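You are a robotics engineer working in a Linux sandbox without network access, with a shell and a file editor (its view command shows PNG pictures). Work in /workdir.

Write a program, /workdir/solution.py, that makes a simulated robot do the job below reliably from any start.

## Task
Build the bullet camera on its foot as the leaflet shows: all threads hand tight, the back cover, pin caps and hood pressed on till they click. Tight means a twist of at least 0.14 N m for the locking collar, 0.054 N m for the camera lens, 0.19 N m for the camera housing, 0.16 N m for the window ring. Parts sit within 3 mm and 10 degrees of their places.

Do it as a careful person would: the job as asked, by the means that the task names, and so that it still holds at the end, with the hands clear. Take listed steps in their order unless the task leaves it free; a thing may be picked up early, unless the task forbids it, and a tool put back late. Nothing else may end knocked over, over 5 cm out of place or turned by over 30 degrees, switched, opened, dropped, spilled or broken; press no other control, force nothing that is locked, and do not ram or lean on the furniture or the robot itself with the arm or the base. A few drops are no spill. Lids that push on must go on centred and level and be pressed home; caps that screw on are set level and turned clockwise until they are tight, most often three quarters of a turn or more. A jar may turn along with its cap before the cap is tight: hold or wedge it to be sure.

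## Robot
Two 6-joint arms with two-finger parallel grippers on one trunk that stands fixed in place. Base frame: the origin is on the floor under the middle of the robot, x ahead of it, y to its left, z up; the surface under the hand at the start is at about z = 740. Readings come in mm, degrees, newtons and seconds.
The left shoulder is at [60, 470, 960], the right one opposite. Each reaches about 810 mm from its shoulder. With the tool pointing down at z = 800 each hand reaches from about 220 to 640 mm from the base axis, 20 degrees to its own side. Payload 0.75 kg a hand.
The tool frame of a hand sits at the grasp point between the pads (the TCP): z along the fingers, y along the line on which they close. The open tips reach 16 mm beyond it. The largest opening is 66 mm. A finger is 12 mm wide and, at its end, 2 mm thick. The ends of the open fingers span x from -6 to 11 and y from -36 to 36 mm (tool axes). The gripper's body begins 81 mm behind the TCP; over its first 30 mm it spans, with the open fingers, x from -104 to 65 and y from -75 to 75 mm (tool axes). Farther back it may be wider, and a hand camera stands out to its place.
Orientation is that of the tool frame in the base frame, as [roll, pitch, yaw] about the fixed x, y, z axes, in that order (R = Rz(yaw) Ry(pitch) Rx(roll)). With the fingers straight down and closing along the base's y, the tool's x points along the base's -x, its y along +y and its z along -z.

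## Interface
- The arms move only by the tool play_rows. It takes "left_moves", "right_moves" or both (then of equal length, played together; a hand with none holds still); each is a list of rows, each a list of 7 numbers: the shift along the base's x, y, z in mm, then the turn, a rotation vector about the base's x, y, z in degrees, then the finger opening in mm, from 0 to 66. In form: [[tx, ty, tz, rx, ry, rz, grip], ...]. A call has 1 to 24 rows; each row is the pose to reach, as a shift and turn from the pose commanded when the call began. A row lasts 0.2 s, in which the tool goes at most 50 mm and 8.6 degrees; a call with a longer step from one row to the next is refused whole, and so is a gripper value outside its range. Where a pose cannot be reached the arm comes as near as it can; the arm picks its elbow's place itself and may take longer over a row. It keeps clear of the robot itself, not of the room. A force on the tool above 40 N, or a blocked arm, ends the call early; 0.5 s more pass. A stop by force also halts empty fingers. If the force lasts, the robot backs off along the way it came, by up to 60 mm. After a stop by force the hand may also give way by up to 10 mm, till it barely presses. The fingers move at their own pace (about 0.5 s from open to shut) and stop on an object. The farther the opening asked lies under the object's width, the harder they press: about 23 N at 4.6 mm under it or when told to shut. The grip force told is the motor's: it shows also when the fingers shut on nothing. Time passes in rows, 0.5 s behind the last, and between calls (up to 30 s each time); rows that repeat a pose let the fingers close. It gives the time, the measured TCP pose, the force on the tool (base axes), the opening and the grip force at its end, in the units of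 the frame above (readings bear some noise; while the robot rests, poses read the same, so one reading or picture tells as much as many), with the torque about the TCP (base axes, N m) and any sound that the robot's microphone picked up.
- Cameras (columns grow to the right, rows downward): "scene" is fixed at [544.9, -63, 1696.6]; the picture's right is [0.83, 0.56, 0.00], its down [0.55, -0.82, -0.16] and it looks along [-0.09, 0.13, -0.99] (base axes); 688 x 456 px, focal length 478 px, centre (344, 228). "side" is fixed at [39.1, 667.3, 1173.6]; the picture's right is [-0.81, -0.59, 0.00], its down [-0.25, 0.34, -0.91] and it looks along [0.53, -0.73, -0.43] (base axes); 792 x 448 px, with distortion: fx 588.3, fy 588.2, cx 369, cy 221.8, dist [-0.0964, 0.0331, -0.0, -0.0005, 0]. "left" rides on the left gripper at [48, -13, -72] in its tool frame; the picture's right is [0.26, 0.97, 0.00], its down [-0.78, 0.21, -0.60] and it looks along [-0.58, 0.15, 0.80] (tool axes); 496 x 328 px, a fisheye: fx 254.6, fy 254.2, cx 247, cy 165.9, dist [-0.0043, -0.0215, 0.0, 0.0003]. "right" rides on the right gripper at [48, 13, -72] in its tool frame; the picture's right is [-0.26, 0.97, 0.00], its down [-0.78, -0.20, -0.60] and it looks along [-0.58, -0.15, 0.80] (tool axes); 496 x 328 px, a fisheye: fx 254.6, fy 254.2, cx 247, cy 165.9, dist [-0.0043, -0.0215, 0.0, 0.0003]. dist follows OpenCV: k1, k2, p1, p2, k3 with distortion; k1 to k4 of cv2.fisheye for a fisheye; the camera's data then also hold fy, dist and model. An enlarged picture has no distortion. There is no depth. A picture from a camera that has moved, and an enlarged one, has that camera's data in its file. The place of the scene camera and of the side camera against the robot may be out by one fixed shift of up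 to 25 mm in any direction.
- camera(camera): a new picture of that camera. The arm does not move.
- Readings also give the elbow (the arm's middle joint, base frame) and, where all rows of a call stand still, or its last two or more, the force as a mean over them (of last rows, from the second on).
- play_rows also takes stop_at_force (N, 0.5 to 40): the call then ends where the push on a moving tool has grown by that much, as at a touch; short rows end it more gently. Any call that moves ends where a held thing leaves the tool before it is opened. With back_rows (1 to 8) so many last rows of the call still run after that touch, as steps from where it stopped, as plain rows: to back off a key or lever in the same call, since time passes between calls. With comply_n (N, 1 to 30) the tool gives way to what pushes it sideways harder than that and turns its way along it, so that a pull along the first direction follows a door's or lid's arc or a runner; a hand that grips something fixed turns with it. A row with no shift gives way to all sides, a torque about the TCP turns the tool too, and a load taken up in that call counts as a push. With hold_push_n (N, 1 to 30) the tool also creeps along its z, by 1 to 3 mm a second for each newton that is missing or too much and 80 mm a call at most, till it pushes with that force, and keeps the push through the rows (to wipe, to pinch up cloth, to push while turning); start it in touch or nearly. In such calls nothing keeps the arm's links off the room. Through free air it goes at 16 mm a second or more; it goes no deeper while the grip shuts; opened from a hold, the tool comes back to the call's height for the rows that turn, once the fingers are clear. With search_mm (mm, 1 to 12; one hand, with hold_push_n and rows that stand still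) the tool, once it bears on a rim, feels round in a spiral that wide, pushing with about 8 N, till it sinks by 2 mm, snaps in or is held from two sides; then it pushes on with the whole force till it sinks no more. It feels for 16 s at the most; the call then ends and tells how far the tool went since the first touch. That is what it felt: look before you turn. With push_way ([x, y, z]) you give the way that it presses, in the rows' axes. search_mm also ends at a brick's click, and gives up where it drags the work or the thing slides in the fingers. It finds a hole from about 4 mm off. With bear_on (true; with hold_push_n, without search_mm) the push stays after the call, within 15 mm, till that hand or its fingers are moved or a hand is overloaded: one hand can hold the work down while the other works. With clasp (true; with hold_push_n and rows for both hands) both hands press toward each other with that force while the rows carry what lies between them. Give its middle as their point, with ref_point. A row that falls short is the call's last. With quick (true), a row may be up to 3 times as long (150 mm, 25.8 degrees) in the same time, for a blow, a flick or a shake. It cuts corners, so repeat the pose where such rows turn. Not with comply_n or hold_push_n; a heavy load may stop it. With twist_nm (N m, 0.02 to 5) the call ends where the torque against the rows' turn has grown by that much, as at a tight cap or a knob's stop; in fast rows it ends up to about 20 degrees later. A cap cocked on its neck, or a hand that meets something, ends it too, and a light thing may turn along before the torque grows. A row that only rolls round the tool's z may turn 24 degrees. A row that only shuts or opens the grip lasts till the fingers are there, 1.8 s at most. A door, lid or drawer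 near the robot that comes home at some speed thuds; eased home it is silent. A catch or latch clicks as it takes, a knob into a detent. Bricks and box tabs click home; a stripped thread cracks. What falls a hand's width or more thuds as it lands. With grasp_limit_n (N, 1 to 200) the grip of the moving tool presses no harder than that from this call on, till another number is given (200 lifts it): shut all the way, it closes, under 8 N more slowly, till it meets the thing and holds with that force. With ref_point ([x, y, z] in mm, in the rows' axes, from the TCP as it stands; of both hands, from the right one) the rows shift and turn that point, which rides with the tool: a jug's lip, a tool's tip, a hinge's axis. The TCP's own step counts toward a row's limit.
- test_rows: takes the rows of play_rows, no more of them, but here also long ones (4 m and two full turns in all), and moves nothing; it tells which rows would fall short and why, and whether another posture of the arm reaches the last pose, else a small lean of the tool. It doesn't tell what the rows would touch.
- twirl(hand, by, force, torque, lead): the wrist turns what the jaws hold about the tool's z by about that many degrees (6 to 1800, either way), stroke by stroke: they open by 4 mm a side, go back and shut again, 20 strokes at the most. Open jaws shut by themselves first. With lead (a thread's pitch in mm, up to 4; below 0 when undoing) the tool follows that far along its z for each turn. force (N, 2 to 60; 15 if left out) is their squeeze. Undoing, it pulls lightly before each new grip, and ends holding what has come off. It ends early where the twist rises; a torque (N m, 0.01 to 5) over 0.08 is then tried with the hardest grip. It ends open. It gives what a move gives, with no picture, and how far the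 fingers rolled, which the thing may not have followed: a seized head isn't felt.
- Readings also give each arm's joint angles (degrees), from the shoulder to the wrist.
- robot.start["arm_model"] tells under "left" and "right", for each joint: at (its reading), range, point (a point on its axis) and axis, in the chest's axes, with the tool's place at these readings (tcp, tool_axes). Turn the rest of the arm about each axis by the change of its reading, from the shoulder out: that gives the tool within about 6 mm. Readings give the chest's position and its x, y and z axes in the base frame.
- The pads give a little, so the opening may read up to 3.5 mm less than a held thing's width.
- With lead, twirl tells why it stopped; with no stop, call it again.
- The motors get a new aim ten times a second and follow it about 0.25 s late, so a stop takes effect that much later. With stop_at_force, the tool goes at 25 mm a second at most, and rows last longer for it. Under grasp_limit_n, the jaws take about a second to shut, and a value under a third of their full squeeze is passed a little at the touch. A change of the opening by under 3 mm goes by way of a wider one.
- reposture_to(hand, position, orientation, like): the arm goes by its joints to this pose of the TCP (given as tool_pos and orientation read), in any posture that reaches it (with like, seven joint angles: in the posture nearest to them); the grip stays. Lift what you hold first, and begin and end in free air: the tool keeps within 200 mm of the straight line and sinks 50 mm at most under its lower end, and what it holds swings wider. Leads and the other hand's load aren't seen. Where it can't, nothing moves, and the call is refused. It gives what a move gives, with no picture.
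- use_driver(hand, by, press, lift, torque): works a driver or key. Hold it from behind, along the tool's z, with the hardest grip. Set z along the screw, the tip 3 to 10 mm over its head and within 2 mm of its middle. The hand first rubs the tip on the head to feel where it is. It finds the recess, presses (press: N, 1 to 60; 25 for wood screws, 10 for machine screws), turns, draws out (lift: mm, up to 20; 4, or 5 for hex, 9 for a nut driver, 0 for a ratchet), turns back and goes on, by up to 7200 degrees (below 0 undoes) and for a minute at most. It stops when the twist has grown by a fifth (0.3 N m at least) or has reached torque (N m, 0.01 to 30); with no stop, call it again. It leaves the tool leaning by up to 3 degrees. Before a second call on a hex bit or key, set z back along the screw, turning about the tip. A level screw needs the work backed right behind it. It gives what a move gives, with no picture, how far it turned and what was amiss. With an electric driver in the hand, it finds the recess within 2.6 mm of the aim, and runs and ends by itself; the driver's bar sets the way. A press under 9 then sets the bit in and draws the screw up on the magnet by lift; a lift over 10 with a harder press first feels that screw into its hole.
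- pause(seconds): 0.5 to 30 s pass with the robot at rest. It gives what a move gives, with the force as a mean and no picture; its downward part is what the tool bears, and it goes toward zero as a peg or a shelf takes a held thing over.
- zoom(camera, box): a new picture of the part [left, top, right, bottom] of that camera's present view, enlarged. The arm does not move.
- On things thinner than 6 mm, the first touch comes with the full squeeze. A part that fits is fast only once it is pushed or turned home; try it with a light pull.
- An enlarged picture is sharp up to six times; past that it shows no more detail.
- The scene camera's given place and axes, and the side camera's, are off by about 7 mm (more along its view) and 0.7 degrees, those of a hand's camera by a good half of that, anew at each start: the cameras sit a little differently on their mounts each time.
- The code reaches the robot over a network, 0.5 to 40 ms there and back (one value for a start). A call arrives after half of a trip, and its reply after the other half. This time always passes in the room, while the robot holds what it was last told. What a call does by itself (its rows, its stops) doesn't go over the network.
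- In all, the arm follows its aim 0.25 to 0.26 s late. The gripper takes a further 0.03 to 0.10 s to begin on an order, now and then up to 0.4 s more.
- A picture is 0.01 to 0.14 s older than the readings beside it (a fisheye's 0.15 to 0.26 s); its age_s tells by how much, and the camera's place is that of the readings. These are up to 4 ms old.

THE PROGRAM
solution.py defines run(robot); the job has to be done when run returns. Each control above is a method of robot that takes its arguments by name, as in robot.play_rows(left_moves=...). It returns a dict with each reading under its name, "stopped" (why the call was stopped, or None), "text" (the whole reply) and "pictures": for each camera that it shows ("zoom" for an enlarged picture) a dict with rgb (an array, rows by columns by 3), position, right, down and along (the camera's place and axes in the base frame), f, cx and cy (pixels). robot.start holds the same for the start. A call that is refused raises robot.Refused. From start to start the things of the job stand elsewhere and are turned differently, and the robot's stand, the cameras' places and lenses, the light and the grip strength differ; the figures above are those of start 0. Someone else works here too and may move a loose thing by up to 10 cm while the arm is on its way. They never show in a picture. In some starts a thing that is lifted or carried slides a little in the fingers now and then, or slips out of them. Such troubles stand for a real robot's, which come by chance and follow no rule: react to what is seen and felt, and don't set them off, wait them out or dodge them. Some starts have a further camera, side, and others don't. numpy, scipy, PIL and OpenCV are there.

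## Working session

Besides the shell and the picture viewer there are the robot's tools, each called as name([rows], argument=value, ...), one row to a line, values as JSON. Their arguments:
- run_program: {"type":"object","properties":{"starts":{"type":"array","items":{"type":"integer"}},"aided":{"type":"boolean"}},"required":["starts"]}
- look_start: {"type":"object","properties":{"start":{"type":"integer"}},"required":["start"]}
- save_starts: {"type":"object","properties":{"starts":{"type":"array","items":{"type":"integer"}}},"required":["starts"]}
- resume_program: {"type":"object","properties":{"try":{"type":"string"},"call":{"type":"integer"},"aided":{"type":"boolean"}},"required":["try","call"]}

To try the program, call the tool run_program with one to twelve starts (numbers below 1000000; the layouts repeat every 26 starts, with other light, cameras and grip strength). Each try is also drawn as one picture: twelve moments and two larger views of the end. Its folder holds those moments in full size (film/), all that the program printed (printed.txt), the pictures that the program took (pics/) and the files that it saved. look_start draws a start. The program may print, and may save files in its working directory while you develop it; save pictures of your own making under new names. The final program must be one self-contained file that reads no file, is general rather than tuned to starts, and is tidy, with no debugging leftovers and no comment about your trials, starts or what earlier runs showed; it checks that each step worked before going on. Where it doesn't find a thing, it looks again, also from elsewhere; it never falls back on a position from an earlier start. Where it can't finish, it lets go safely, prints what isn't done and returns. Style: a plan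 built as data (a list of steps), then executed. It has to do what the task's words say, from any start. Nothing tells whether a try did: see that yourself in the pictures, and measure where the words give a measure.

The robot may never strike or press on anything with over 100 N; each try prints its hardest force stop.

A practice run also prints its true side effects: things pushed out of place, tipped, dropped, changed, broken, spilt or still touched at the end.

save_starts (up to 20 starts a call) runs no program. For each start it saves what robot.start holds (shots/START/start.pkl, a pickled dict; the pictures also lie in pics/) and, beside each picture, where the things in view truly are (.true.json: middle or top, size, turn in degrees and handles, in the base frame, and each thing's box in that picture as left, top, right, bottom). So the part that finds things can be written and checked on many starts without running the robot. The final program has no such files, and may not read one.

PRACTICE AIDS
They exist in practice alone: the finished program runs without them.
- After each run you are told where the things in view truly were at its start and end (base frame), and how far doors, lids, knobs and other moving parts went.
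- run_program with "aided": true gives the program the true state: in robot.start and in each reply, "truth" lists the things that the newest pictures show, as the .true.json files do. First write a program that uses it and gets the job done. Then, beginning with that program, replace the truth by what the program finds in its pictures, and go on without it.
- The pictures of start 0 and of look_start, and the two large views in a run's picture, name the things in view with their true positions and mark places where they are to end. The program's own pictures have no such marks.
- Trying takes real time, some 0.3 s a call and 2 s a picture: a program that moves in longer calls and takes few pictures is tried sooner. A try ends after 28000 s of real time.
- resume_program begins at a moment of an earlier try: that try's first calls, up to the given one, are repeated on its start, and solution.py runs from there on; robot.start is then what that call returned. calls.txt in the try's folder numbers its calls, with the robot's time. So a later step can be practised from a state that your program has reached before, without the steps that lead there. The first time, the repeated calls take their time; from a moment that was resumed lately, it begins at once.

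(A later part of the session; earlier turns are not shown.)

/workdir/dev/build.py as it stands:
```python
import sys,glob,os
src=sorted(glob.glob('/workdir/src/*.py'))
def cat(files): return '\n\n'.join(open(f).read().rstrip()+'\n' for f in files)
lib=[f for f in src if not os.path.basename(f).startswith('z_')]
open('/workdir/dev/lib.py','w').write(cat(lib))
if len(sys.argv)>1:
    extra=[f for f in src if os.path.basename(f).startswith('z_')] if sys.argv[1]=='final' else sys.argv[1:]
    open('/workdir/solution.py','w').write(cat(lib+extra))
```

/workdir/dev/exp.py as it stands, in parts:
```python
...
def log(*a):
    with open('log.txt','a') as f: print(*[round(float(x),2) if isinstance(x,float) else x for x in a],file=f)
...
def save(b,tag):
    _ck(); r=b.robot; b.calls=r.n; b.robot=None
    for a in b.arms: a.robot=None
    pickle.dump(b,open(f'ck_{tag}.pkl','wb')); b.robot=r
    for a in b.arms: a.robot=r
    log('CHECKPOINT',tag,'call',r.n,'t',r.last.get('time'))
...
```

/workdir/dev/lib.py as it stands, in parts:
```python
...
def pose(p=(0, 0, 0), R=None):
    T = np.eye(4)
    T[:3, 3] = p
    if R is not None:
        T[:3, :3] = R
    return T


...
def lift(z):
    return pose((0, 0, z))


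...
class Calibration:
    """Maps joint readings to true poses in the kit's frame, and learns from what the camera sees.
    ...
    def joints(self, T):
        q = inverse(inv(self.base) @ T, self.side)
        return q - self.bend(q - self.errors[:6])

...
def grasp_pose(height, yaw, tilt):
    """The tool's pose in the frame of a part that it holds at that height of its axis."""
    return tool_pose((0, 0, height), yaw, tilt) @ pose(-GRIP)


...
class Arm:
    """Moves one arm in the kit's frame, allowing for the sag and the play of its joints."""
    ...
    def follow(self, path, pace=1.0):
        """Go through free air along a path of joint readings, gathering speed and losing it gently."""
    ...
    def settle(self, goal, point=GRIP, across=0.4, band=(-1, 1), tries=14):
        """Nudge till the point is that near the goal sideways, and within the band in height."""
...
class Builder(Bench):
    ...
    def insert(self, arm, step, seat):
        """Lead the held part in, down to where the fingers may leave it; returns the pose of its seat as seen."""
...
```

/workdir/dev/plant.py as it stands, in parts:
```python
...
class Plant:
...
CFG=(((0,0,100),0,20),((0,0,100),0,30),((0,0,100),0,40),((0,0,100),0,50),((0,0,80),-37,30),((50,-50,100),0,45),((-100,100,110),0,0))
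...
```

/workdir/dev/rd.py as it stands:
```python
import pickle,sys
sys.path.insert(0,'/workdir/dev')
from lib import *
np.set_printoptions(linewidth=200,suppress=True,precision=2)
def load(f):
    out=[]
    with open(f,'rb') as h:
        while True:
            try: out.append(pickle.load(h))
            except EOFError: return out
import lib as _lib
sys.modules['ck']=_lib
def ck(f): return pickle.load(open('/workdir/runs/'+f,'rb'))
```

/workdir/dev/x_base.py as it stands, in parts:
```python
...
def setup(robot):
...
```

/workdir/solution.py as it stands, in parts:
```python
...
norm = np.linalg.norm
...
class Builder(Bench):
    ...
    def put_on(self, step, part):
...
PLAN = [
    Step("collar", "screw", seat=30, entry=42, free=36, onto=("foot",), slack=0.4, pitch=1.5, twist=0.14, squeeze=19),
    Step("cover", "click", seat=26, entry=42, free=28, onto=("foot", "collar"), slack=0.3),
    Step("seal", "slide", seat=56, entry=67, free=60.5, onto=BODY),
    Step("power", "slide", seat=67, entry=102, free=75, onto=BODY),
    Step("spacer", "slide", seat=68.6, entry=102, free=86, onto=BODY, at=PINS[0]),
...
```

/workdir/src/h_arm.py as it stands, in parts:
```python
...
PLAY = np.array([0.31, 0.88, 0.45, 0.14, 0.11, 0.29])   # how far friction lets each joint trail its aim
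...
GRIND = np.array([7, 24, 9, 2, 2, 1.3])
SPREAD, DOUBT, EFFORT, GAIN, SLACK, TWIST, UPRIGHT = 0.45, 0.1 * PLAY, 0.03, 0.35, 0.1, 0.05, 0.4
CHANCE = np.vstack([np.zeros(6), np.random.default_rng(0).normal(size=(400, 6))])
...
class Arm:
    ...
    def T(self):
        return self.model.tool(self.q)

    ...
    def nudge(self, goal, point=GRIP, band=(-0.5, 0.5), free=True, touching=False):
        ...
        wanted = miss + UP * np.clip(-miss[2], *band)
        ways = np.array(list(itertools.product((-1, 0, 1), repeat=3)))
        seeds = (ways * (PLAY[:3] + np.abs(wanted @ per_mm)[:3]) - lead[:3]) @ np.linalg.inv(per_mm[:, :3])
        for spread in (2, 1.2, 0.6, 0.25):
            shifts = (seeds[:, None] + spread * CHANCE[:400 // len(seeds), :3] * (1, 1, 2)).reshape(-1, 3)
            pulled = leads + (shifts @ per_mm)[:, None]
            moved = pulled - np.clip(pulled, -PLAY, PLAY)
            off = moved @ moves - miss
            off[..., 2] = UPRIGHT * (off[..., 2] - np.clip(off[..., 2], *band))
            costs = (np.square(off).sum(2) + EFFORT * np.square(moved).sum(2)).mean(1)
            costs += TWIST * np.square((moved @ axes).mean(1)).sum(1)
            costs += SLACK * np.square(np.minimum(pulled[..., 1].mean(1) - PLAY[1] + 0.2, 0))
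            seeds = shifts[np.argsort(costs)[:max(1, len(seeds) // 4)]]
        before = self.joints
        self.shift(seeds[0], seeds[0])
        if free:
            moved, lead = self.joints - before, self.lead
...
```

```bash
cd /workdir
cat > /tmp/a.py <<'E'
import sys; sys.path.insert(0,'/workdir/dev'); from rd import *
L=load('/workdir/runs/030_start21/calls.pkl')
for n,name,kw,r in L[:26]:
    if name=='play_rows' and 'right_moves' in kw:
        print(n,len(kw['right_moves']),np.array(kw['right_moves'][-1][:3]),np.array(r['right_tool_pos']),np.array(r['right_joint angles'])[[0,1,3,4,5,6]],r['time'])
E
python /tmp/a.py; cat dev/plant.py
```

```text
430 16 [ 244.74  166.42 -204.75] [ 569.5 -277.3  804.8] [  8.7  44.2  79.9  44.6  54.1 -96.1] 557.1
431 1 [0. 0. 0.] [ 569.7 -277.2  804.7] [  8.7  44.2  79.9  44.7  54.1 -96.2] 557.8
433 3 [ -0.33   0.16 -17.73] [ 571.  -275.6  788.9] [  8.7  46.1  79.9  46.5  52.5 -98.7] 559.1
434 2 [ 8.3  -6.22  1.33] [ 575.6 -279.1  786.8] [  8.2  47.1  78.3  46.   53.4 -99. ] 560.1
435 2 [-1.24  6.49  7.89] [ 574.2 -277.7  786.4] [  8.4  47.1  78.3  45.6  53.6 -97.9] 561.0
436 2 [-0.16  0.22  2.08] [ 572.9 -278.1  786.3] [  8.4  47.1  78.2  45.4  53.9 -97.4] 562.0
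437 2 [-0.11  0.79 -3.85] [ 574.1 -276.7  787.2] [  8.6  47.1  78.1  45.4  53.6 -97.4] 563.0
438 2 [ 1.12 -5.2   1.39] [ 573.3 -276.7  787.4] [  8.5  47.1  78.   45.4  53.9 -97.5] 563.9
439 2 [ 0.23 -0.19 -0.07] [ 573.5 -276.8  787.5] [  8.5  47.1  78.   45.4  53.9 -97.5] 564.9
440 2 [ 0.15 -0.15  1.12] [ 573.4 -277.3  787.8] [  8.4  47.1  78.   45.4  54.1 -97.5] 565.8
441 2 [-0.7   4.71  3.23] [ 573.6 -277.7  787.9] [  8.4  47.1  77.9  45.2  54.1 -97.2] 566.8
442 2 [0.17 0.48 1.44] [ 574.1 -277.   788.8] [  8.5  47.1  77.7  45.1  54.3 -96.9] 567.8
443 2 [ 0.9  -4.87  1.03] [ 573.1 -277.2  789.1] [  8.5  47.1  77.6  44.9  54.7 -96.9] 568.7
444 2 [-0.03  0.19 -0.36] [ 573.3 -277.2  789.4] [  8.4  47.1  77.6  44.9  54.7 -96.9] 569.7
445 2 [-4.01  4.04 -2.25] [ 573.5 -277.8  788.4] [  8.4  46.9  78.1  45.2  54.  -97. ] 570.6
446 2 [ 1.79  0.84 -1.  ] [ 573.5 -277.1  788.7] [  8.5  46.9  78.1  45.2  53.9 -97. ] 571.6
447 2 [ 0.8  -4.87 -1.33] [ 573.4 -277.   788.9] [  8.6  46.9  78.1  45.2  54.  -97.4] 572.6
448 1 [0. 0. 0.] [ 573.4 -277.   789. ] [  8.6  46.9  78.1  45.2  54.  -97.4] 573.3
449 3 [ 1.88 -0.81 27.74] [ 574.3 -277.9  810.6] [  8.4  44.5  78.1  44.1  55.6 -95.4] 574.5
450 3 [-10.99   6.27 -24.11] [ 570.9 -276.   805.2] [  8.7  44.3  79.7  44.8  54.  -96.4] 576.1
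451 1 [0. 0. 0.] [ 570.8 -275.9  804.8] [  8.7  44.3  79.7  44.9  54.  -96.5] 576.8
453 3 [  1.92   0.1  -14.72] [ 573.2 -276.5  790.1] [  8.8  45.9  79.7  45.9  52.  -97.9] 578.2
454 2 [ 0.08 -1.14 -3.53] [ 572.4 -276.3  786.4] [  8.8  46.3  79.9  46.2  51.6 -98.7] 579.2
455 1 [0. 0. 0.] [ 572.1 -276.   786.5] [  8.8  46.3  79.9  46.2  51.8 -98.7] 580.2
import sys; sys.path.insert(0,"/workdir/dev")
from rd import *
import lib
class Plant:
    W=np.array([.31,.89,.43,.13,.1,.29]); CR=np.array([.04,.01,.15,.08,.06,.15])
    def __init__(s,seed):
        s.rng=np.random.default_rng(seed); s.S=pose((60,470,960)); s.cmd=inv(s.S)@tool_pose((330,300,950),0,0); s.q=inverse(s.cmd,1); s.aim=s.q.copy(); s.n=np.zeros(6)
        s.sagerr=s.rng.normal(size=6)*[0,.15,.2,.03,.05,0]
        s.start=s.reply(); s.start['pictures']=pickle.load(open('/workdir/shots/0/start.pkl','rb'))['pictures']
    def reply(s):
        T=s.S@forward(s.q,1)[0]
        return {'left_tool_pos':T[:3,3].round(1),'left_orientation':Rotation.from_matrix(T[:3,:3]).as_euler('xyz',degrees=True).round(1),'left_joint angles':np.insert(s.q,2,0).round(1),'left_grip_width':66,'stopped':None}
    def play_rows(s,left_moves):
        M=np.array(left_moves)[:,:6]; s.n[:3]=s.rng.normal(size=3)*.36
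        if abs(M[:,3:]).max()>.5: s.n[3:]=s.rng.normal(size=3)*.2
        A=np.array([s.aim]+[inverse(nudged(nudged(s.cmd,m),s.n),1) for m in M]); s.cmd=nudged(s.cmd,M[-1]); s.aim=A[-1]
        sag=DROOP*loads(s.aim,1)+s.sagerr
        for t in np.arange(-.1,.2*len(M)+.5,.05):
            u=np.clip((t-.15)/.2,0,len(M)-1e-6); a=A[int(u)]+(u%1)*(A[int(u)+1]-A[int(u)])
            x=a+sag-s.q; c=np.clip(x,-s.W,s.W); s.q=s.q+(x-c)*.22+c*s.CR*.05
        return s.reply()
CFG=(((0,0,100),0,20),((0,0,100),0,30),((0,0,100),0,40),((0,0,100),0,50),((0,0,80),-37,30),((50,-50,100),0,45),((-100,100,110),0,0))
def trial(seed):
    a=Arm(Plant(seed),'left'); a.model=Calibration(1,pose((-530,-20,-750))@a.shoulder,a.mount0); out=[];rng=np.random.default_rng(seed)
    for P,dy,t in CFG:
        P=np.array(P,float); G=grasp_pose(0,-43+dy,t); a.follow([a.model.joints(pose(P)@lift(z)@G) for z in (40,30,20,10,0)])
        o=[a.miss(P)]; z=lambda:np.r_[P[:2],apply(a.T,GRIP)[2]]
        for k in range(6): a.nudge(P,band=(-1.5,1.5)); o.append(a.miss(P))
        for k in range(4): g=z()-UP*2.5; o.append(a.nudge(g,band=(-3,0)))
        out.append(o)
    return out
def score(n=8,**kw):
    R=np.array([trial(s,**kw) for s in range(n)]); L=norm(R[...,:2],axis=-1)
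    return 'lat',np.sqrt((L**2).mean((0,1)))[[0,1,3,5,7,8,10]],'cfg',np.sqrt((L[:,:,3:]**2).mean((0,2))),'z',R[:,:,[3,6,7,8],2].mean((0,1)),R[:,:,[3,6,7,8],2].std((0,1))
if __name__=='__main__':
    print(*score())
    for k,vs in dict(SLACK=(0,1),TWIST=(0,.3),UPRIGHT=(.3,.8),SPREAD=(.3,.6),EFFORT=(0.005,.3),GAIN=(.2,.7)).items():
        old=getattr(lib,k)
        for v in vs: setattr(lib,k,v); print(k,np.max(v),*score(),flush=True)
        setattr(lib,k,old)
```

```bash
cd /workdir; python dev/build.py; cat > /tmp/b.py <<'E'
import sys; sys.path.insert(0,'/workdir/dev')
from plant import *
import lib
lib.dbg=lambda *a:None
def trial2(seed,across,band):
    p=Plant(seed); a=Arm(p,'left'); a.model=Calibration(1,pose((-530,-20,-750))@a.shoulder,a.mount0); out=[];rng=np.random.default_rng(seed)
    n=[0]; old=a.nudge
    def nudge(*x,**k): n[0]+=1; return old(*x,**k)
    a.nudge=nudge
    for P,dy,t in CFG:
        P=np.array(P,float); G=grasp_pose(0,-43+dy,t); a.follow([a.model.joints(pose(P+rng.normal(size=3)*1.5)@lift(z)@G) for z in (40,30,20,10,2)])
        n[0]=0; ok=a.settle(P,across=across,band=band); out.append((n[0],ok))
    return out
for u in (0.4,0.8,1.5):
  for sl in (0.1,0.02):
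    lib.UPRIGHT=u; lib.SLACK=sl
    for across,band in ((.8,(-.9,.9)),(.4,(-1.5,1.5))):
        R=np.array([trial2(s,across,band) for s in range(10)]); print(u,sl,across,R[...,0].mean(),R[...,1].mean(),flush=True)
E
time python /tmp/b.py
```

```text
0.4 0.1 0.8 5.542857142857143 0.8857142857142857
0.4 0.1 0.4 5.628571428571429 0.9142857142857143
0.4 0.02 0.8 5.485714285714286 0.9
0.4 0.02 0.4 6.085714285714285 0.9142857142857143
0.8 0.1 0.8 4.2 0.9857142857142858
0.8 0.1 0.4 4.928571428571429 1.0
0.8 0.02 0.8 3.7714285714285714 1.0
0.8 0.02 0.4 5.428571428571429 0.9714285714285714
1.5 0.1 0.8 3.8857142857142857 0.9857142857142858
1.5 0.1 0.4 5.142857142857143 1.0
1.5 0.02 0.8 3.6857142857142855 1.0
1.5 0.02 0.4 4.271428571428571 0.9857142857142858
real	1m11.126s
user	1m6.763s
sys	0m4.498s
```

```bash
cd /workdir; python - <<'E'
import re
p='src/h_arm.py'; s=open(p).read()
s=s.replace("off[..., 2] = UPRIGHT * (off","off[..., 2] = (1.2 if free else 0.4) * (off")
s=s.replace("SPREAD, DOUBT, EFFORT, GAIN, SLACK, TWIST, UPRIGHT = 0.45, 0.1 * PLAY, 0.03, 0.35, 0.1, 0.05, 0.4","SPREAD, DOUBT, EFFORT, GAIN, SLACK, TWIST = 0.45, 0.1 * PLAY, 0.03, 0.35, 0.06, 0.05")
open(p,'w').write(s)
E
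cat > dev/x_c.py <<'E'
import os
START=int(os.getcwd().split('start')[-1])
A=[1,2,13,14,15]; B=[1,3,4,5,6,7,8,9,10,11,12]; C=[1,6,9,10]
SUB={2:A,9:A,16:A,21:B,22:B,25:B,5:[0,1]}
def run2(robot):
    b=setup(robot)
    for i in SUB[START]:
        save(b,f's{i}'); step=PLAN[i]; log('=====',i,step.kind)
        c=[p for p in b.parts if p.kind==step.kind and not p.fitted]
        part=min(c,key=lambda p:norm(p.T[:2,3]-np.multiply(step.at,8)-(-100,0)))
        try: b.put_on(step,part)
        except Trouble as e:
            log('TROUBLE',e)
            if any(a.held for a in b.arms) or norm(part.T[:2,3])>25: raise
            part.fitted=True
    save(b,'end')
E
python dev/build.py dev/exp.py dev/x_base.py dev/x_c.py; python -m py_compile solution.py
```

```text
(no output)
```

run_program(starts=[2,9,16,21,22,25,5], aided=true)

```text
start 2: the program ran to its end; ended at 696 s after 575 calls; force stops 1, the hardest at 45 N; side effects: cam hood is still touched; picture: runs/031_start2/film.png
truly, at the start (base frame, mm): sealing ring middle [575.0, 251.0, 760.0], turned -90.0 degrees; power board middle [485.0, 255.0, 763.0], turned -90.0 degrees; sensor board middle [395.0, 255.0, 763.0], turned -90.0 degrees; infrared board middle [395.0, 175.0, 762.0], turned -90.0 degrees; short spacer middle [354.0, 287.0, 755.0], turned 67.0 degrees; short spacer middle [610.0, -89.0, 755.0], turned -68.0 degrees; short spacer middle [491.0, -38.0, 755.0], turned -168.0 degrees; short spacer middle [353.0, 65.0, 755.0], turned -36.0 degrees; locking collar middle [538.0, -119.0, 756.0], turned -149.0 degrees; back cover middle [613.0, 113.0, 788.0], turned -88.0 degrees; camera lens middle [463.0, -140.0, 763.0], turned 60.0 degrees; pin cap middle [340.0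, -168.0, 756.0], turned -104.0 degrees; pin cap middle [455.0, 31.0, 756.0], turned 123.0 degrees; camera housing middle [325.0, -219.0, 777.0], turned 92.0 degrees; window ring middle [322.0, -39.0, 758.0], turned 133.0 degrees; sun hood middle [562.0, -191.0, 773.0], turned -105.0 degrees
truly, at the end (base frame, mm): sealing ring middle [530.0, 20.0, 808.0], turned -132.0 degrees; power board middle [485.0, 255.0, 763.0], turned -90.0 degrees; sensor board middle [395.0, 255.0, 763.0], turned -90.0 degrees; infrared board middle [395.0, 175.0, 762.0], turned -90.0 degrees; short spacer middle [354.0, 287.0, 755.0], turned 67.0 degrees; short spacer middle [610.0, -89.0, 755.0], turned -68.0 degrees; short spacer middle [491.0, -38.0, 755.0], turned -168.0 degrees; short spacer middle [353.0, 65.0, 755.0], turned -36.0 degrees; locking collar middle [538.0, -119.0, 756.0], turned -149.0 degrees; back cover middle [530.0, 20.0, 814.0], turned -92.0 degrees; camera lens middle [463.0, -140.0, 763.0], turned 60.0 degrees; pin cap middle [340.0, -168.0, 756.0], turned -104.0 degrees; pin cap middle [455.0, 31.0, 756.0], turned 123.0 degrees; camera housing middle [530.0, 20.0, 837.0], turned -14.0 degrees; window ring middle [530.0, 20.0, 867.0], turned 120.0 degrees; sun hood middle [564.0, -190.0, 773.0], turned -106.0 degrees

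start 9: the program ran to its end; ended at 146 s after 127 calls; force stops 1, the hardest at 40 N; side effects: cam housing is still touched; picture: runs/031_start9/film.png
truly, at the start (base frame, mm): sealing ring middle [575.0, 251.0, 760.0], turned -90.0 degrees; power board middle [485.0, 255.0, 763.0], turned -90.0 degrees; sensor board middle [395.0, 255.0, 763.0], turned -90.0 degrees; infrared board middle [395.0, 175.0, 762.0], turned -90.0 degrees; short spacer middle [476.0, 0.0, 755.0], turned 23.0 degrees; short spacer middle [462.0, 140.0, 755.0], turned -97.0 degrees; short spacer middle [614.0, 192.0, 755.0], turned 20.0 degrees; short spacer middle [347.0, 96.0, 755.0], turned -21.0 degrees; locking collar middle [330.0, 2.0, 756.0], turned 167.0 degrees; back cover middle [322.0, 174.0, 788.0], turned 20.0 degrees; camera lens middle [413.0, -113.0, 763.0], turned -51.0 degrees; pin cap middle [445.0, 167.0, 756.0], turned 155.0 degrees; pin cap middle [301.0, -175.0, 746.0], turned -172.0 degrees; camera housing middle [331.0, -94.0, 777.0], turned -17.0 degrees; window ring middle [597.0, -105.0, 758.0], turned -60.0 degrees; sun hood middle [383.0, -263.0, 773.0], turned 79.0 degrees
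truly, at the end (base frame, mm): sealing ring middle [530.0, 20.0, 808.0], turned -141.0 degrees; power board middle [485.0, 255.0, 763.0], turned -90.0 degrees; sensor board middle [395.0, 255.0, 763.0], turned -90.0 degrees; infrared board middle [395.0, 175.0, 762.0], turned -90.0 degrees; short spacer middle [476.0, 0.0, 755.0], turned 23.0 degrees; short spacer middle [462.0, 140.0, 755.0], turned -96.0 degrees; short spacer middle [614.0, 192.0, 755.0], turned 20.0 degrees; short spacer middle [347.0, 96.0, 755.0], turned -21.0 degrees; locking collar middle [330.0, 2.0, 756.0], turned 167.0 degrees; back cover middle [530.0, 20.0, 814.0], turned -90.0 degrees; camera lens middle [413.0, -113.0, 763.0], turned -51.0 degrees; pin cap middle [445.0, 167.0, 756.0], turned 155.0 degrees; pin cap middle [301.0, -175.0, 746.0], turned -172.0 degrees; camera housing middle [344.0, -65.0, 811.0], turned -15.0 degrees; window ring middle [597.0, -105.0, 758.0], turned -60.0 degrees; sun hood middle [383.0, -263.0, 773.0], turned 79.0 degrees

start 16: the program ran to its end; ended at 93 s after 80 calls; force stops 0; side effects: cam back is still touched; picture: runs/031_start16/film.png
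truly, at the start (base frame, mm): sealing ring middle [575.0, 251.0, 760.0], turned -90.0 degrees; power board middle [485.0, 255.0, 763.0], turned -90.0 degrees; sensor board middle [395.0, 255.0, 763.0], turned -90.0 degrees; infrared board middle [395.0, 175.0, 762.0], turned -90.0 degrees; short spacer middle [490.0, -189.0, 755.0], turned 148.0 degrees; short spacer middle [357.0, -219.0, 755.0], turned 27.0 degrees; short spacer middle [469.0, 188.0, 755.0], turned -79.0 degrees; short spacer middle [545.0, 197.0, 755.0], turned -178.0 degrees; locking collar middle [391.0, -110.0, 756.0], turned -30.0 degrees; back cover middle [327.0, 46.0, 788.0], turned 85.0 degrees; camera lens middle [490.0, -92.0, 763.0], turned 149.0 degrees; pin cap middle [347.0, 220.0, 756.0], turned -9.0 degrees; pin cap middle [440.0, -219.0, 756.0], turned 157.0 degrees; camera housing middle [507.0, 122.0, 777.0], turned 126.0 degrees; window ring middle [619.0, -18.0, 758.0], turned 49.0 degrees; sun hood middle [514.0, -264.0, 773.0], turned -14.0 degrees
truly, at the end (base frame, mm): sealing ring middle [575.0, 251.0, 760.0], turned -90.0 degrees; power board middle [485.0, 255.0, 763.0], turned -90.0 degrees; sensor board middle [395.0, 255.0, 763.0], turned -90.0 degrees; infrared board middle [395.0, 175.0, 762.0], turned -90.0 degrees; short spacer middle [490.0, -189.0, 755.0], turned 148.0 degrees; short spacer middle [357.0, -219.0, 755.0], turned 27.0 degrees; short spacer middle [469.0, 188.0, 755.0], turned -79.0 degrees; short spacer middle [545.0, 197.0, 755.0], turned -178.0 degrees; locking collar middle [391.0, -110.0, 756.0], turned -30.0 degrees; back cover middle [530.0, 19.0, 816.0], turned 91.0 degrees; camera lens middle [490.0, -92.0, 763.0], turned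 149.0 degrees; pin cap middle [347.0, 220.0, 756.0], turned -9.0 degrees; pin cap middle [440.0, -219.0, 756.0], turned 157.0 degrees; camera housing middle [507.0, 122.0, 777.0], turned 126.0 degrees; window ring middle [619.0, -18.0, 758.0], turned 49.0 degrees; sun hood middle [514.0, -264.0, 773.0], turned -14.0 degrees

start 21: the program ran to its end; ended at 339 s after 313 calls; force stops 0; side effects: cam spacer is still touched; picture: runs/031_start21/film.png
truly, at the start (base frame, mm): sealing ring middle [575.0, 251.0, 760.0], turned -90.0 degrees; power board middle [485.0, 255.0, 763.0], turned -90.0 degrees; sensor board middle [395.0, 255.0, 763.0], turned -90.0 degrees; infrared board middle [395.0, 175.0, 762.0], turned -90.0 degrees; short spacer middle [420.0, -133.0, 755.0], turned 68.0 degrees; short spacer middle [298.0, -112.0, 745.0], turned 72.0 degrees; short spacer middle [293.0, 138.0, 745.0], turned 36.0 degrees; short spacer middle [481.0, -95.0, 755.0], turned 33.0 degrees; locking collar middle [420.0, 40.0, 756.0], turned 176.0 degrees; back cover middle [622.0, 72.0, 788.0], turned -33.0 degrees; camera lens middle [570.0, -275.0, 763.0], turned 26.0 degrees; pin cap middle [329.0, -140.0, 756.0], turned -148.0 degrees; pin cap middle [525.0, 136.0, 756.0], turned -96.0 degrees; camera housing middle [463.0, -271.0, 777.0], turned -156.0 degrees; window ring middle [377.0, -225.0, 758.0], turned -79.0 degrees; sun hood middle [565.0, -215.0, 773.0], turned -90.0 degrees
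truly, at the end (base frame, mm): sealing ring middle [575.0, 251.0, 760.0], turned -90.0 degrees; power board middle [529.0, 19.0, 822.0], turned -90.0 degrees; sensor board middle [530.0, 19.0, 835.0], turned -90.0 degrees; infrared board middle [395.0, 175.0, 762.0], turned -90.0 degrees; short spacer middle [530.0, 2.0, 824.0], turned 162.0 degrees; short spacer middle [313.0, -101.0, 786.0], turned 79.0 degrees; short spacer middle [530.0, 36.0, 824.0], turned 161.0 degrees; short spacer middle [530.0, 3.0, 837.0], turned -18.0 degrees; locking collar middle [420.0, 40.0, 756.0], turned 176.0 degrees; back cover middle [530.0, 20.0, 814.0], turned -90.0 degrees; camera lens middle [570.0, -275.0, 763.0], turned 26.0 degrees; pin cap middle [329.0, -140.0, 756.0], turned -148.0 degrees; pin cap middle [525.0, 136.0, 756.0], turned -96.0 degrees; camera housing middle [463.0, -271.0, 777.0], turned -156.0 degrees; window ring middle [377.0, -225.0, 758.0], turned -79.0 degrees; sun hood middle [565.0, -215.0, 773.0], turned -90.0 degrees

start 22: the program ran to its end; ended at 231 s after 223 calls; force stops 0; side effects: none; picture: runs/031_start22/film.png
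truly, at the start (base frame, mm): sealing ring middle [575.0, 201.0, 760.0], turned -90.0 degrees; power board middle [485.0, 205.0, 763.0], turned -90.0 degrees; sensor board middle [395.0, 205.0, 763.0], turned -90.0 degrees; infrared board middle [395.0, 125.0, 762.0], turned -90.0 degrees; short spacer middle [382.0, -39.0, 755.0], turned 147.0 degrees; short spacer middle [422.0, 18.0, 755.0], turned -52.0 degrees; short spacer middle [301.0, 34.0, 745.0], turned 125.0 degrees; short spacer middle [365.0, 50.0, 755.0], turned -111.0 degrees; locking collar middle [506.0, -98.0, 756.0], turned -113.0 degrees; back cover middle [304.0, 193.0, 778.0], turned 19.0 degrees; camera lens middle [287.0, 77.0, 753.0], turned 89.0 degrees; pin cap middle [322.0, -246.0, 756.0], turned -69.0 degrees; pin cap middle [395.0, -329.0, 756.0], turned -96.0 degrees; camera housing middle [582.0, -136.0, 777.0], turned 158.0 degrees; window ring middle [326.0, -104.0, 758.0], turned -97.0 degrees; sun hood middle [531.0, -296.0, 773.0], turned -161.0 degrees
truly, at the end (base frame, mm): sealing ring middle [575.0, 201.0, 760.0], turned -90.0 degrees; power board middle [529.0, -31.0, 822.0], turned -90.0 degrees; sensor board middle [395.0, 205.0, 763.0], turned -90.0 degrees; infrared board middle [395.0, 125.0, 762.0], turned -90.0 degrees; short spacer middle [529.0, -48.0, 824.0], turned 101.0 degrees; short spacer middle [422.0, 18.0, 755.0], turned -52.0 degrees; short spacer middle [301.0, 34.0, 745.0], turned 125.0 degrees; short spacer middle [365.0, 50.0, 755.0], turned -111.0 degrees; locking collar middle [506.0, -98.0, 756.0], turned -113.0 degrees; back cover middle [529.0, -31.0, 814.0], turned -90.0 degrees; camera lens middle [287.0, 77.0, 753.0], turned 89.0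 degrees; pin cap middle [322.0, -246.0, 756.0], turned -69.0 degrees; pin cap middle [395.0, -329.0, 756.0], turned -97.0 degrees; camera housing middle [582.0, -136.0, 777.0], turned 158.0 degrees; window ring middle [326.0, -104.0, 758.0], turned -97.0 degrees; sun hood middle [531.0, -296.0, 773.0], turned -161.0 degrees

start 25: the program ran to its end; ended at 259 s after 244 calls; force stops 1, the hardest at 46 N; side effects: camera kit is still touched; picture: runs/031_start25/film.png
truly, at the start (base frame, mm): sealing ring middle [575.0, 251.0, 760.0], turned -90.0 degrees; power board middle [485.0, 255.0, 763.0], turned -90.0 degrees; sensor board middle [395.0, 255.0, 763.0], turned -90.0 degrees; infrared board middle [395.0, 175.0, 762.0], turned -90.0 degrees; short spacer middle [606.0, 199.0, 755.0], turned -41.0 degrees; short spacer middle [432.0, -137.0, 755.0], turned -161.0 degrees; short spacer middle [323.0, 88.0, 755.0], turned 104.0 degrees; short spacer middle [393.0, -278.0, 755.0], turned 38.0 degrees; locking collar middle [557.0, 107.0, 756.0], turned 60.0 degrees; back cover middle [628.0, 125.0, 788.0], turned -16.0 degrees; camera lens middle [623.0, -127.0, 763.0], turned 173.0 degrees; pin cap middle [564.0, -49.0, 756.0], turned 91.0 degrees; pin cap middle [443.0, -298.0, 746.0], turned -150.0 degrees; camera housing middle [613.0, 24.0, 777.0], turned 55.0 degrees; window ring middle [412.0, -11.0, 758.0], turned 120.0 degrees; sun hood middle [586.0, -194.0, 773.0], turned 73.0 degrees
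truly, at the end (base frame, mm): sealing ring middle [575.0, 251.0, 760.0], turned -90.0 degrees; power board middle [531.0, 20.0, 822.0], turned -91.0 degrees; sensor board middle [395.0, 255.0, 763.0], turned -90.0 degrees; infrared board middle [395.0, 175.0, 762.0], turned -90.0 degrees; short spacer middle [606.0, 199.0, 755.0], turned -41.0 degrees; short spacer middle [531.0, 2.0, 824.0], turned -69.0 degrees; short spacer middle [323.0, 88.0, 755.0], turned 104.0 degrees; short spacer middle [393.0, -278.0, 755.0], turned 39.0 degrees; locking collar middle [557.0, 107.0, 756.0], turned 60.0 degrees; back cover middle [531.0, 19.0, 814.0], turned -90.0 degrees; camera lens middle [623.0, -127.0, 763.0], turned 173.0 degrees; pin cap middle [564.0, -49.0, 756.0], turned 91.0 degrees; pin cap middle [443.0, -298.0, 746.0], turned -150.0 degrees; camera housing middle [613.0, 24.0, 777.0], turned 55.0 degrees; window ring middle [412.0, -11.0, 758.0], turned 120.0 degrees; sun hood middle [586.0, -194.0, 773.0], turned 73.0 degrees

start 5: the program ran to its end; ended at 284 s after 227 calls; force stops 0; side effects: none; picture: runs/031_start5/film.png
truly, at the start (base frame, mm): sealing ring middle [575.0, 251.0, 760.0], turned -90.0 degrees; power board middle [485.0, 255.0, 763.0], turned -90.0 degrees; sensor board middle [395.0, 255.0, 763.0], turned -90.0 degrees; infrared board middle [395.0, 175.0, 762.0], turned -90.0 degrees; short spacer middle [340.0, 312.0, 755.0], turned 65.0 degrees; short spacer middle [612.0, 167.0, 755.0], turned 106.0 degrees; short spacer middle [436.0, 285.0, 755.0], turned 42.0 degrees; short spacer middle [394.0, -225.0, 755.0], turned -144.0 degrees; locking collar middle [290.0, 212.0, 746.0], turned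 -79.0 degrees; back cover middle [612.0, 61.0, 788.0], turned -47.0 degrees; camera lens middle [311.0, 161.0, 753.0], turned 45.0 degrees; pin cap middle [579.0, -77.0, 756.0], turned 39.0 degrees; pin cap middle [327.0, -121.0, 756.0], turned 178.0 degrees; camera housing middle [345.0, -210.0, 777.0], turned 1.0 degrees; window ring middle [397.0, -64.0, 758.0], turned 140.0 degrees; sun hood middle [526.0, -203.0, 773.0], turned 111.0 degrees
truly, at the end (base frame, mm): sealing ring middle [575.0, 251.0, 760.0], turned -90.0 degrees; power board middle [485.0, 255.0, 763.0], turned -90.0 degrees; sensor board middle [395.0, 255.0, 763.0], turned -90.0 degrees; infrared board middle [395.0, 175.0, 762.0], turned -90.0 degrees; short spacer middle [340.0, 312.0, 755.0], turned 65.0 degrees; short spacer middle [612.0, 167.0, 755.0], turned 106.0 degrees; short spacer middle [436.0, 285.0, 755.0], turned 42.0 degrees; short spacer middle [394.0, -225.0, 755.0], turned -144.0 degrees; locking collar middle [530.0, 20.0, 786.0], turned 39.0 degrees; back cover middle [530.0, 20.0, 814.0], turned -91.0 degrees; camera lens middle [311.0, 161.0, 753.0], turned 45.0 degrees; pin cap middle [579.0, -77.0, 756.0], turned 39.0 degrees; pin cap middle [327.0, -121.0, 756.0], turned 178.0 degrees; camera housing middle [345.0, -210.0, 777.0], turned 1.0 degrees; window ring middle [397.0, -65.0, 758.0], turned 140.0 degrees; sun hood middle [526.0, -203.0, 773.0], turned 111.0 degrees
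```

```bash
cd /workdir; for s in 2 9 16 21 22 25 5; do echo "#### $s"; grep -v '^ *[~^]*$' runs/031_start$s/log.txt | grep -v "File \|^    " | tail -12 | sed 's/  */ /g; s/\[ /[/g; s/ \]/]/g' | cut -c1-170; done
```

```text
#### 2
lower 0 [-0.83 0.3 32.34] [-2.5 -1.4 -3.1]
lower 1 [-0.71 0.41 32.55] [-4.8 -1. -0.9]
lower 2 [0.98 -0.06 31.51] [-9.6 -3.1 4.2]
lower 0 [0.46 -2.03 30.44] [-0.4 -1. -3.7]
lower 0 [0.36 -1.73 30.64] [1.6 0.1 -2.9]
lower 1 [-0.42 0.09 30.54] [2.1 0.7 -4.1]
lower 2 [-0.32 0.2 30.74] [-1.9 -1.6 -3.5]
lower 3 [-0.22 0.3 30.94] [1.2 0.2 -3.1]
STOPPED stopped in row 2 (right hand): the force on the tool passed its limit at 45 N (the readings are from after the stop); the commanded pose is now the measured one
TROUBLE the right arm was stopped
Traceback (most recent call last):
ck.Trouble: the right arm was stopped
#### 9
lower 0 [0.36 -0.54 10.63] [3.7 -7.1 1.6]
lower 0 [-0.13 0.09 7.56] [-6.2 12.6 2.2]
lower 0 [-0.56 0.47 4.07] [-5.3 14.3 2.4]
lower 0 [-0.11 0.39 0.96] [-6.9 14.6 2.9]
lower 0 [-0.11 0.19 1.06] [-3.8 7.5 1.6]
lower 1 [-0.13 -0.46 -0.66] [4.3 -7.9 0.4]
settled 1 [-0.09 -0.66 0.91]
closed 55.0
STOPPED stopped in row 6 (left hand): the force on the tool passed its limit at 40 N (the readings are from after the stop) (hand on the other arm); the commanded pose is
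TROUBLE the left arm was stopped
Traceback (most recent call last):
ck.Trouble: the left arm was stopped
#### 16
lower 0 [0.38 0.21 2.17] [-2.8 3.5 -0.7]
lower 1 [0.7 -0.26 1.48] [-11.3 13. 0.2]
lower 0 [0.19 0.29 0.97] [-8. 8. -1.4]
lower 0 [0.49 0.49 1.18] [-1.3 -0.3 -0.2]
lower 1 [-0.01 -0.11 1.37] [-6.3 6.7 -0.5]
lower 2 [0.45 0.22 1.37] [-7. 6.7 -1.1]
lower 3 [-0.23 0.74 1.37] [-0.2 0.7 -2.7]
lower 4 [0.53 -0.53 -0.52] [-14.2 17.7 2.]
stack v14 0.36/206 [0. 0.1 -0.4 0. -0.1 0.8] at [-0.3 -0.4 -0.4] tilt 0.1 [0.3 -3. -1.4]
TROUBLE the camera's body is not where it was
Traceback (most recent call last):
ck.Trouble: the camera's body is not where it was
#### 21
stack v61 0.85/494 [0. 0.1 0.3 -0. -0.2 0.] at [-0.1 -1.4 26.3] tilt 0.2 [-0.9 2. 0.3]
placed v61 spacer 0.85/133 [0.2 0.1 -0.1 -0.2 -0.4 0.] at [-0.2 -18.3 81.3] tilt 0.7 TRUE 0 -17 81.5 y72 t0
CHECKPOINT s8 call 300 t 317.3
===== 8 spacer
plan spacer direct 4.32 best 4.32 left lean 25 goal [-0.01 15.59 81.2] yaw -160 t 317.3
seen v63 spacer 0.86/91 [-0.5 0.2 -0.3 -0.1 -0.1 0.] at [-232.5 -131.8 -10.8] tilt 0.1 TRUE -232 -132 -10.5 y162 t0
settled 4 [-0.12 -0.07 0.32]
closed 7.6
STOPPED stopped in row 7 (left hand): the arm was blocked (hand on the other arm); the commanded pose is now the measured one
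TROUBLE the left arm was stopped
Traceback (most recent call last):
ck.Trouble: the left arm was stopped
#### 22
lower 1 [0.31 -0.46 1.47] [1.2 2.9 -2.7]
lower 2 [0.18 0.56 0.37] [10.2 9.3 0.3]
stack v30 0.81/525 [-0.7 -0.2 0.7 0.2 -0.3 0.7] at [-1. -1.3 26.7] tilt 0.4 [0.4 3.2 -0.8]
held v30 spacer 0.65/48 [-0.3 -0.3 -0.1 -2.7 4.1 -0.1] at [-0.1 -18. 86.9] tilt 4.7 TRUE -1 -18 87.5 y-166 t1
inserted 0.37 [1.04 0.43 17.66 -2.74 4.25 -1.26]
stack v32 0.81/604 [-0. 0.4 0.5 -0. -0.3 -0.] at [-0.9 -0.8 26.5] tilt 0.3 [0. 3.3 -0.5]
placed v32 spacer 0.75/147 [0.4 0.2 -0.1 0.3 -1.6 -0.] at [-0.7 -17.5 69.1] tilt 1.9 TRUE -1 -18 68.5 y-169 t0
CHECKPOINT s5 call 221 t 226.3
===== 5 spacer
plan spacer direct 3.59 best 3.59 right lean 25 goal [-0.73 16.21 68.6] yaw -60 t 226.3
Traceback (most recent call last):
Refused: row 9 steps farther than a row can; nothing moved
#### 25
inserted -2.05 [-0.29 0.44 15.08 -0.25 0.28 -0.51]
stack v42 0.50/607 [-0.2 -0.1 0.7 -0.2 -0.3 -0.] at [-0. -1.5 26.7] tilt 0.3 [-1.4 2.5 -3.6]
placed v42 spacer 0.34/146 [0. -0.7 -0.4 -0. -0.3 -0.] at [-0.4 -19.1 69.] tilt 0.7 TRUE 1 -18 68.5 y21 t0
TROUBLE the spacer is not where it was put
CHECKPOINT s5 call 234 t 242.2
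===== 5 spacer
plan spacer direct 2.93 best 2.93 left lean 20 goal [0.23 15.44 68.6] yaw 90 t 242.2
seen v44 spacer 0.15/92 [-4.1 1.5 -0. 0.1 -0. 0.] at [-211.1 69.5 -0.5] tilt 0.1 TRUE -207 68 -0.5 y-166 t0
STOPPED stopped in row 2 (left hand): the force on the tool passed its limit at 46 N (the readings are from after the stop); the commanded pose is now the measured one
TROUBLE the left arm was stopped
Traceback (most recent call last):
ck.Trouble: the left arm was stopped
#### 5
lower 0 [-0.46 0.22 4.51] [0.8 -1. 2.8]
lower 0 [-0.51 0.23 2.1] [2.2 -0.4 3.6]
lower 0 [-0.27 0.36 -0.11] [1.7 -1.1 3.5]
stack v51 0.79/311 [0.2 -0.3 -0.2 0. -0. -0.] at [0.2 0.2 29.8] tilt 0.0 [-1.1 -1. 1.3]
held v51 cover 0.89/492 [0. -0.2 -0.2 -0.1 0. -0.] at [-0. 0.4 27.1] tilt 1.0 TRUE 0 1 28.0 y-1 t1
inserted -0.11 [-0.24 0.18 1.32 -0.81 -0.67 0.54]
press 3 [-0.51 0.39 1.16] [-9.5 8.1 5.6] 
HEARD snap
press 6 [-0.44 0.4 0.42] [-4.3 2.6 5.6] snap
stack v53 0.81/268 [0. 0. -0.2 0.2 -0.1 0.3] at [0.3 0.2 29.8] tilt 0.2 [-0.8 -0.7 1.]
placed v53 cover 0.92/581 [-0. 0.1 0. -0.3 -0.2 0.2] at [0.3 0.3 25.8] tilt 0.2 TRUE 0 0 26.0 y-1 t0
CHECKPOINT end call 227 t 283.5
```

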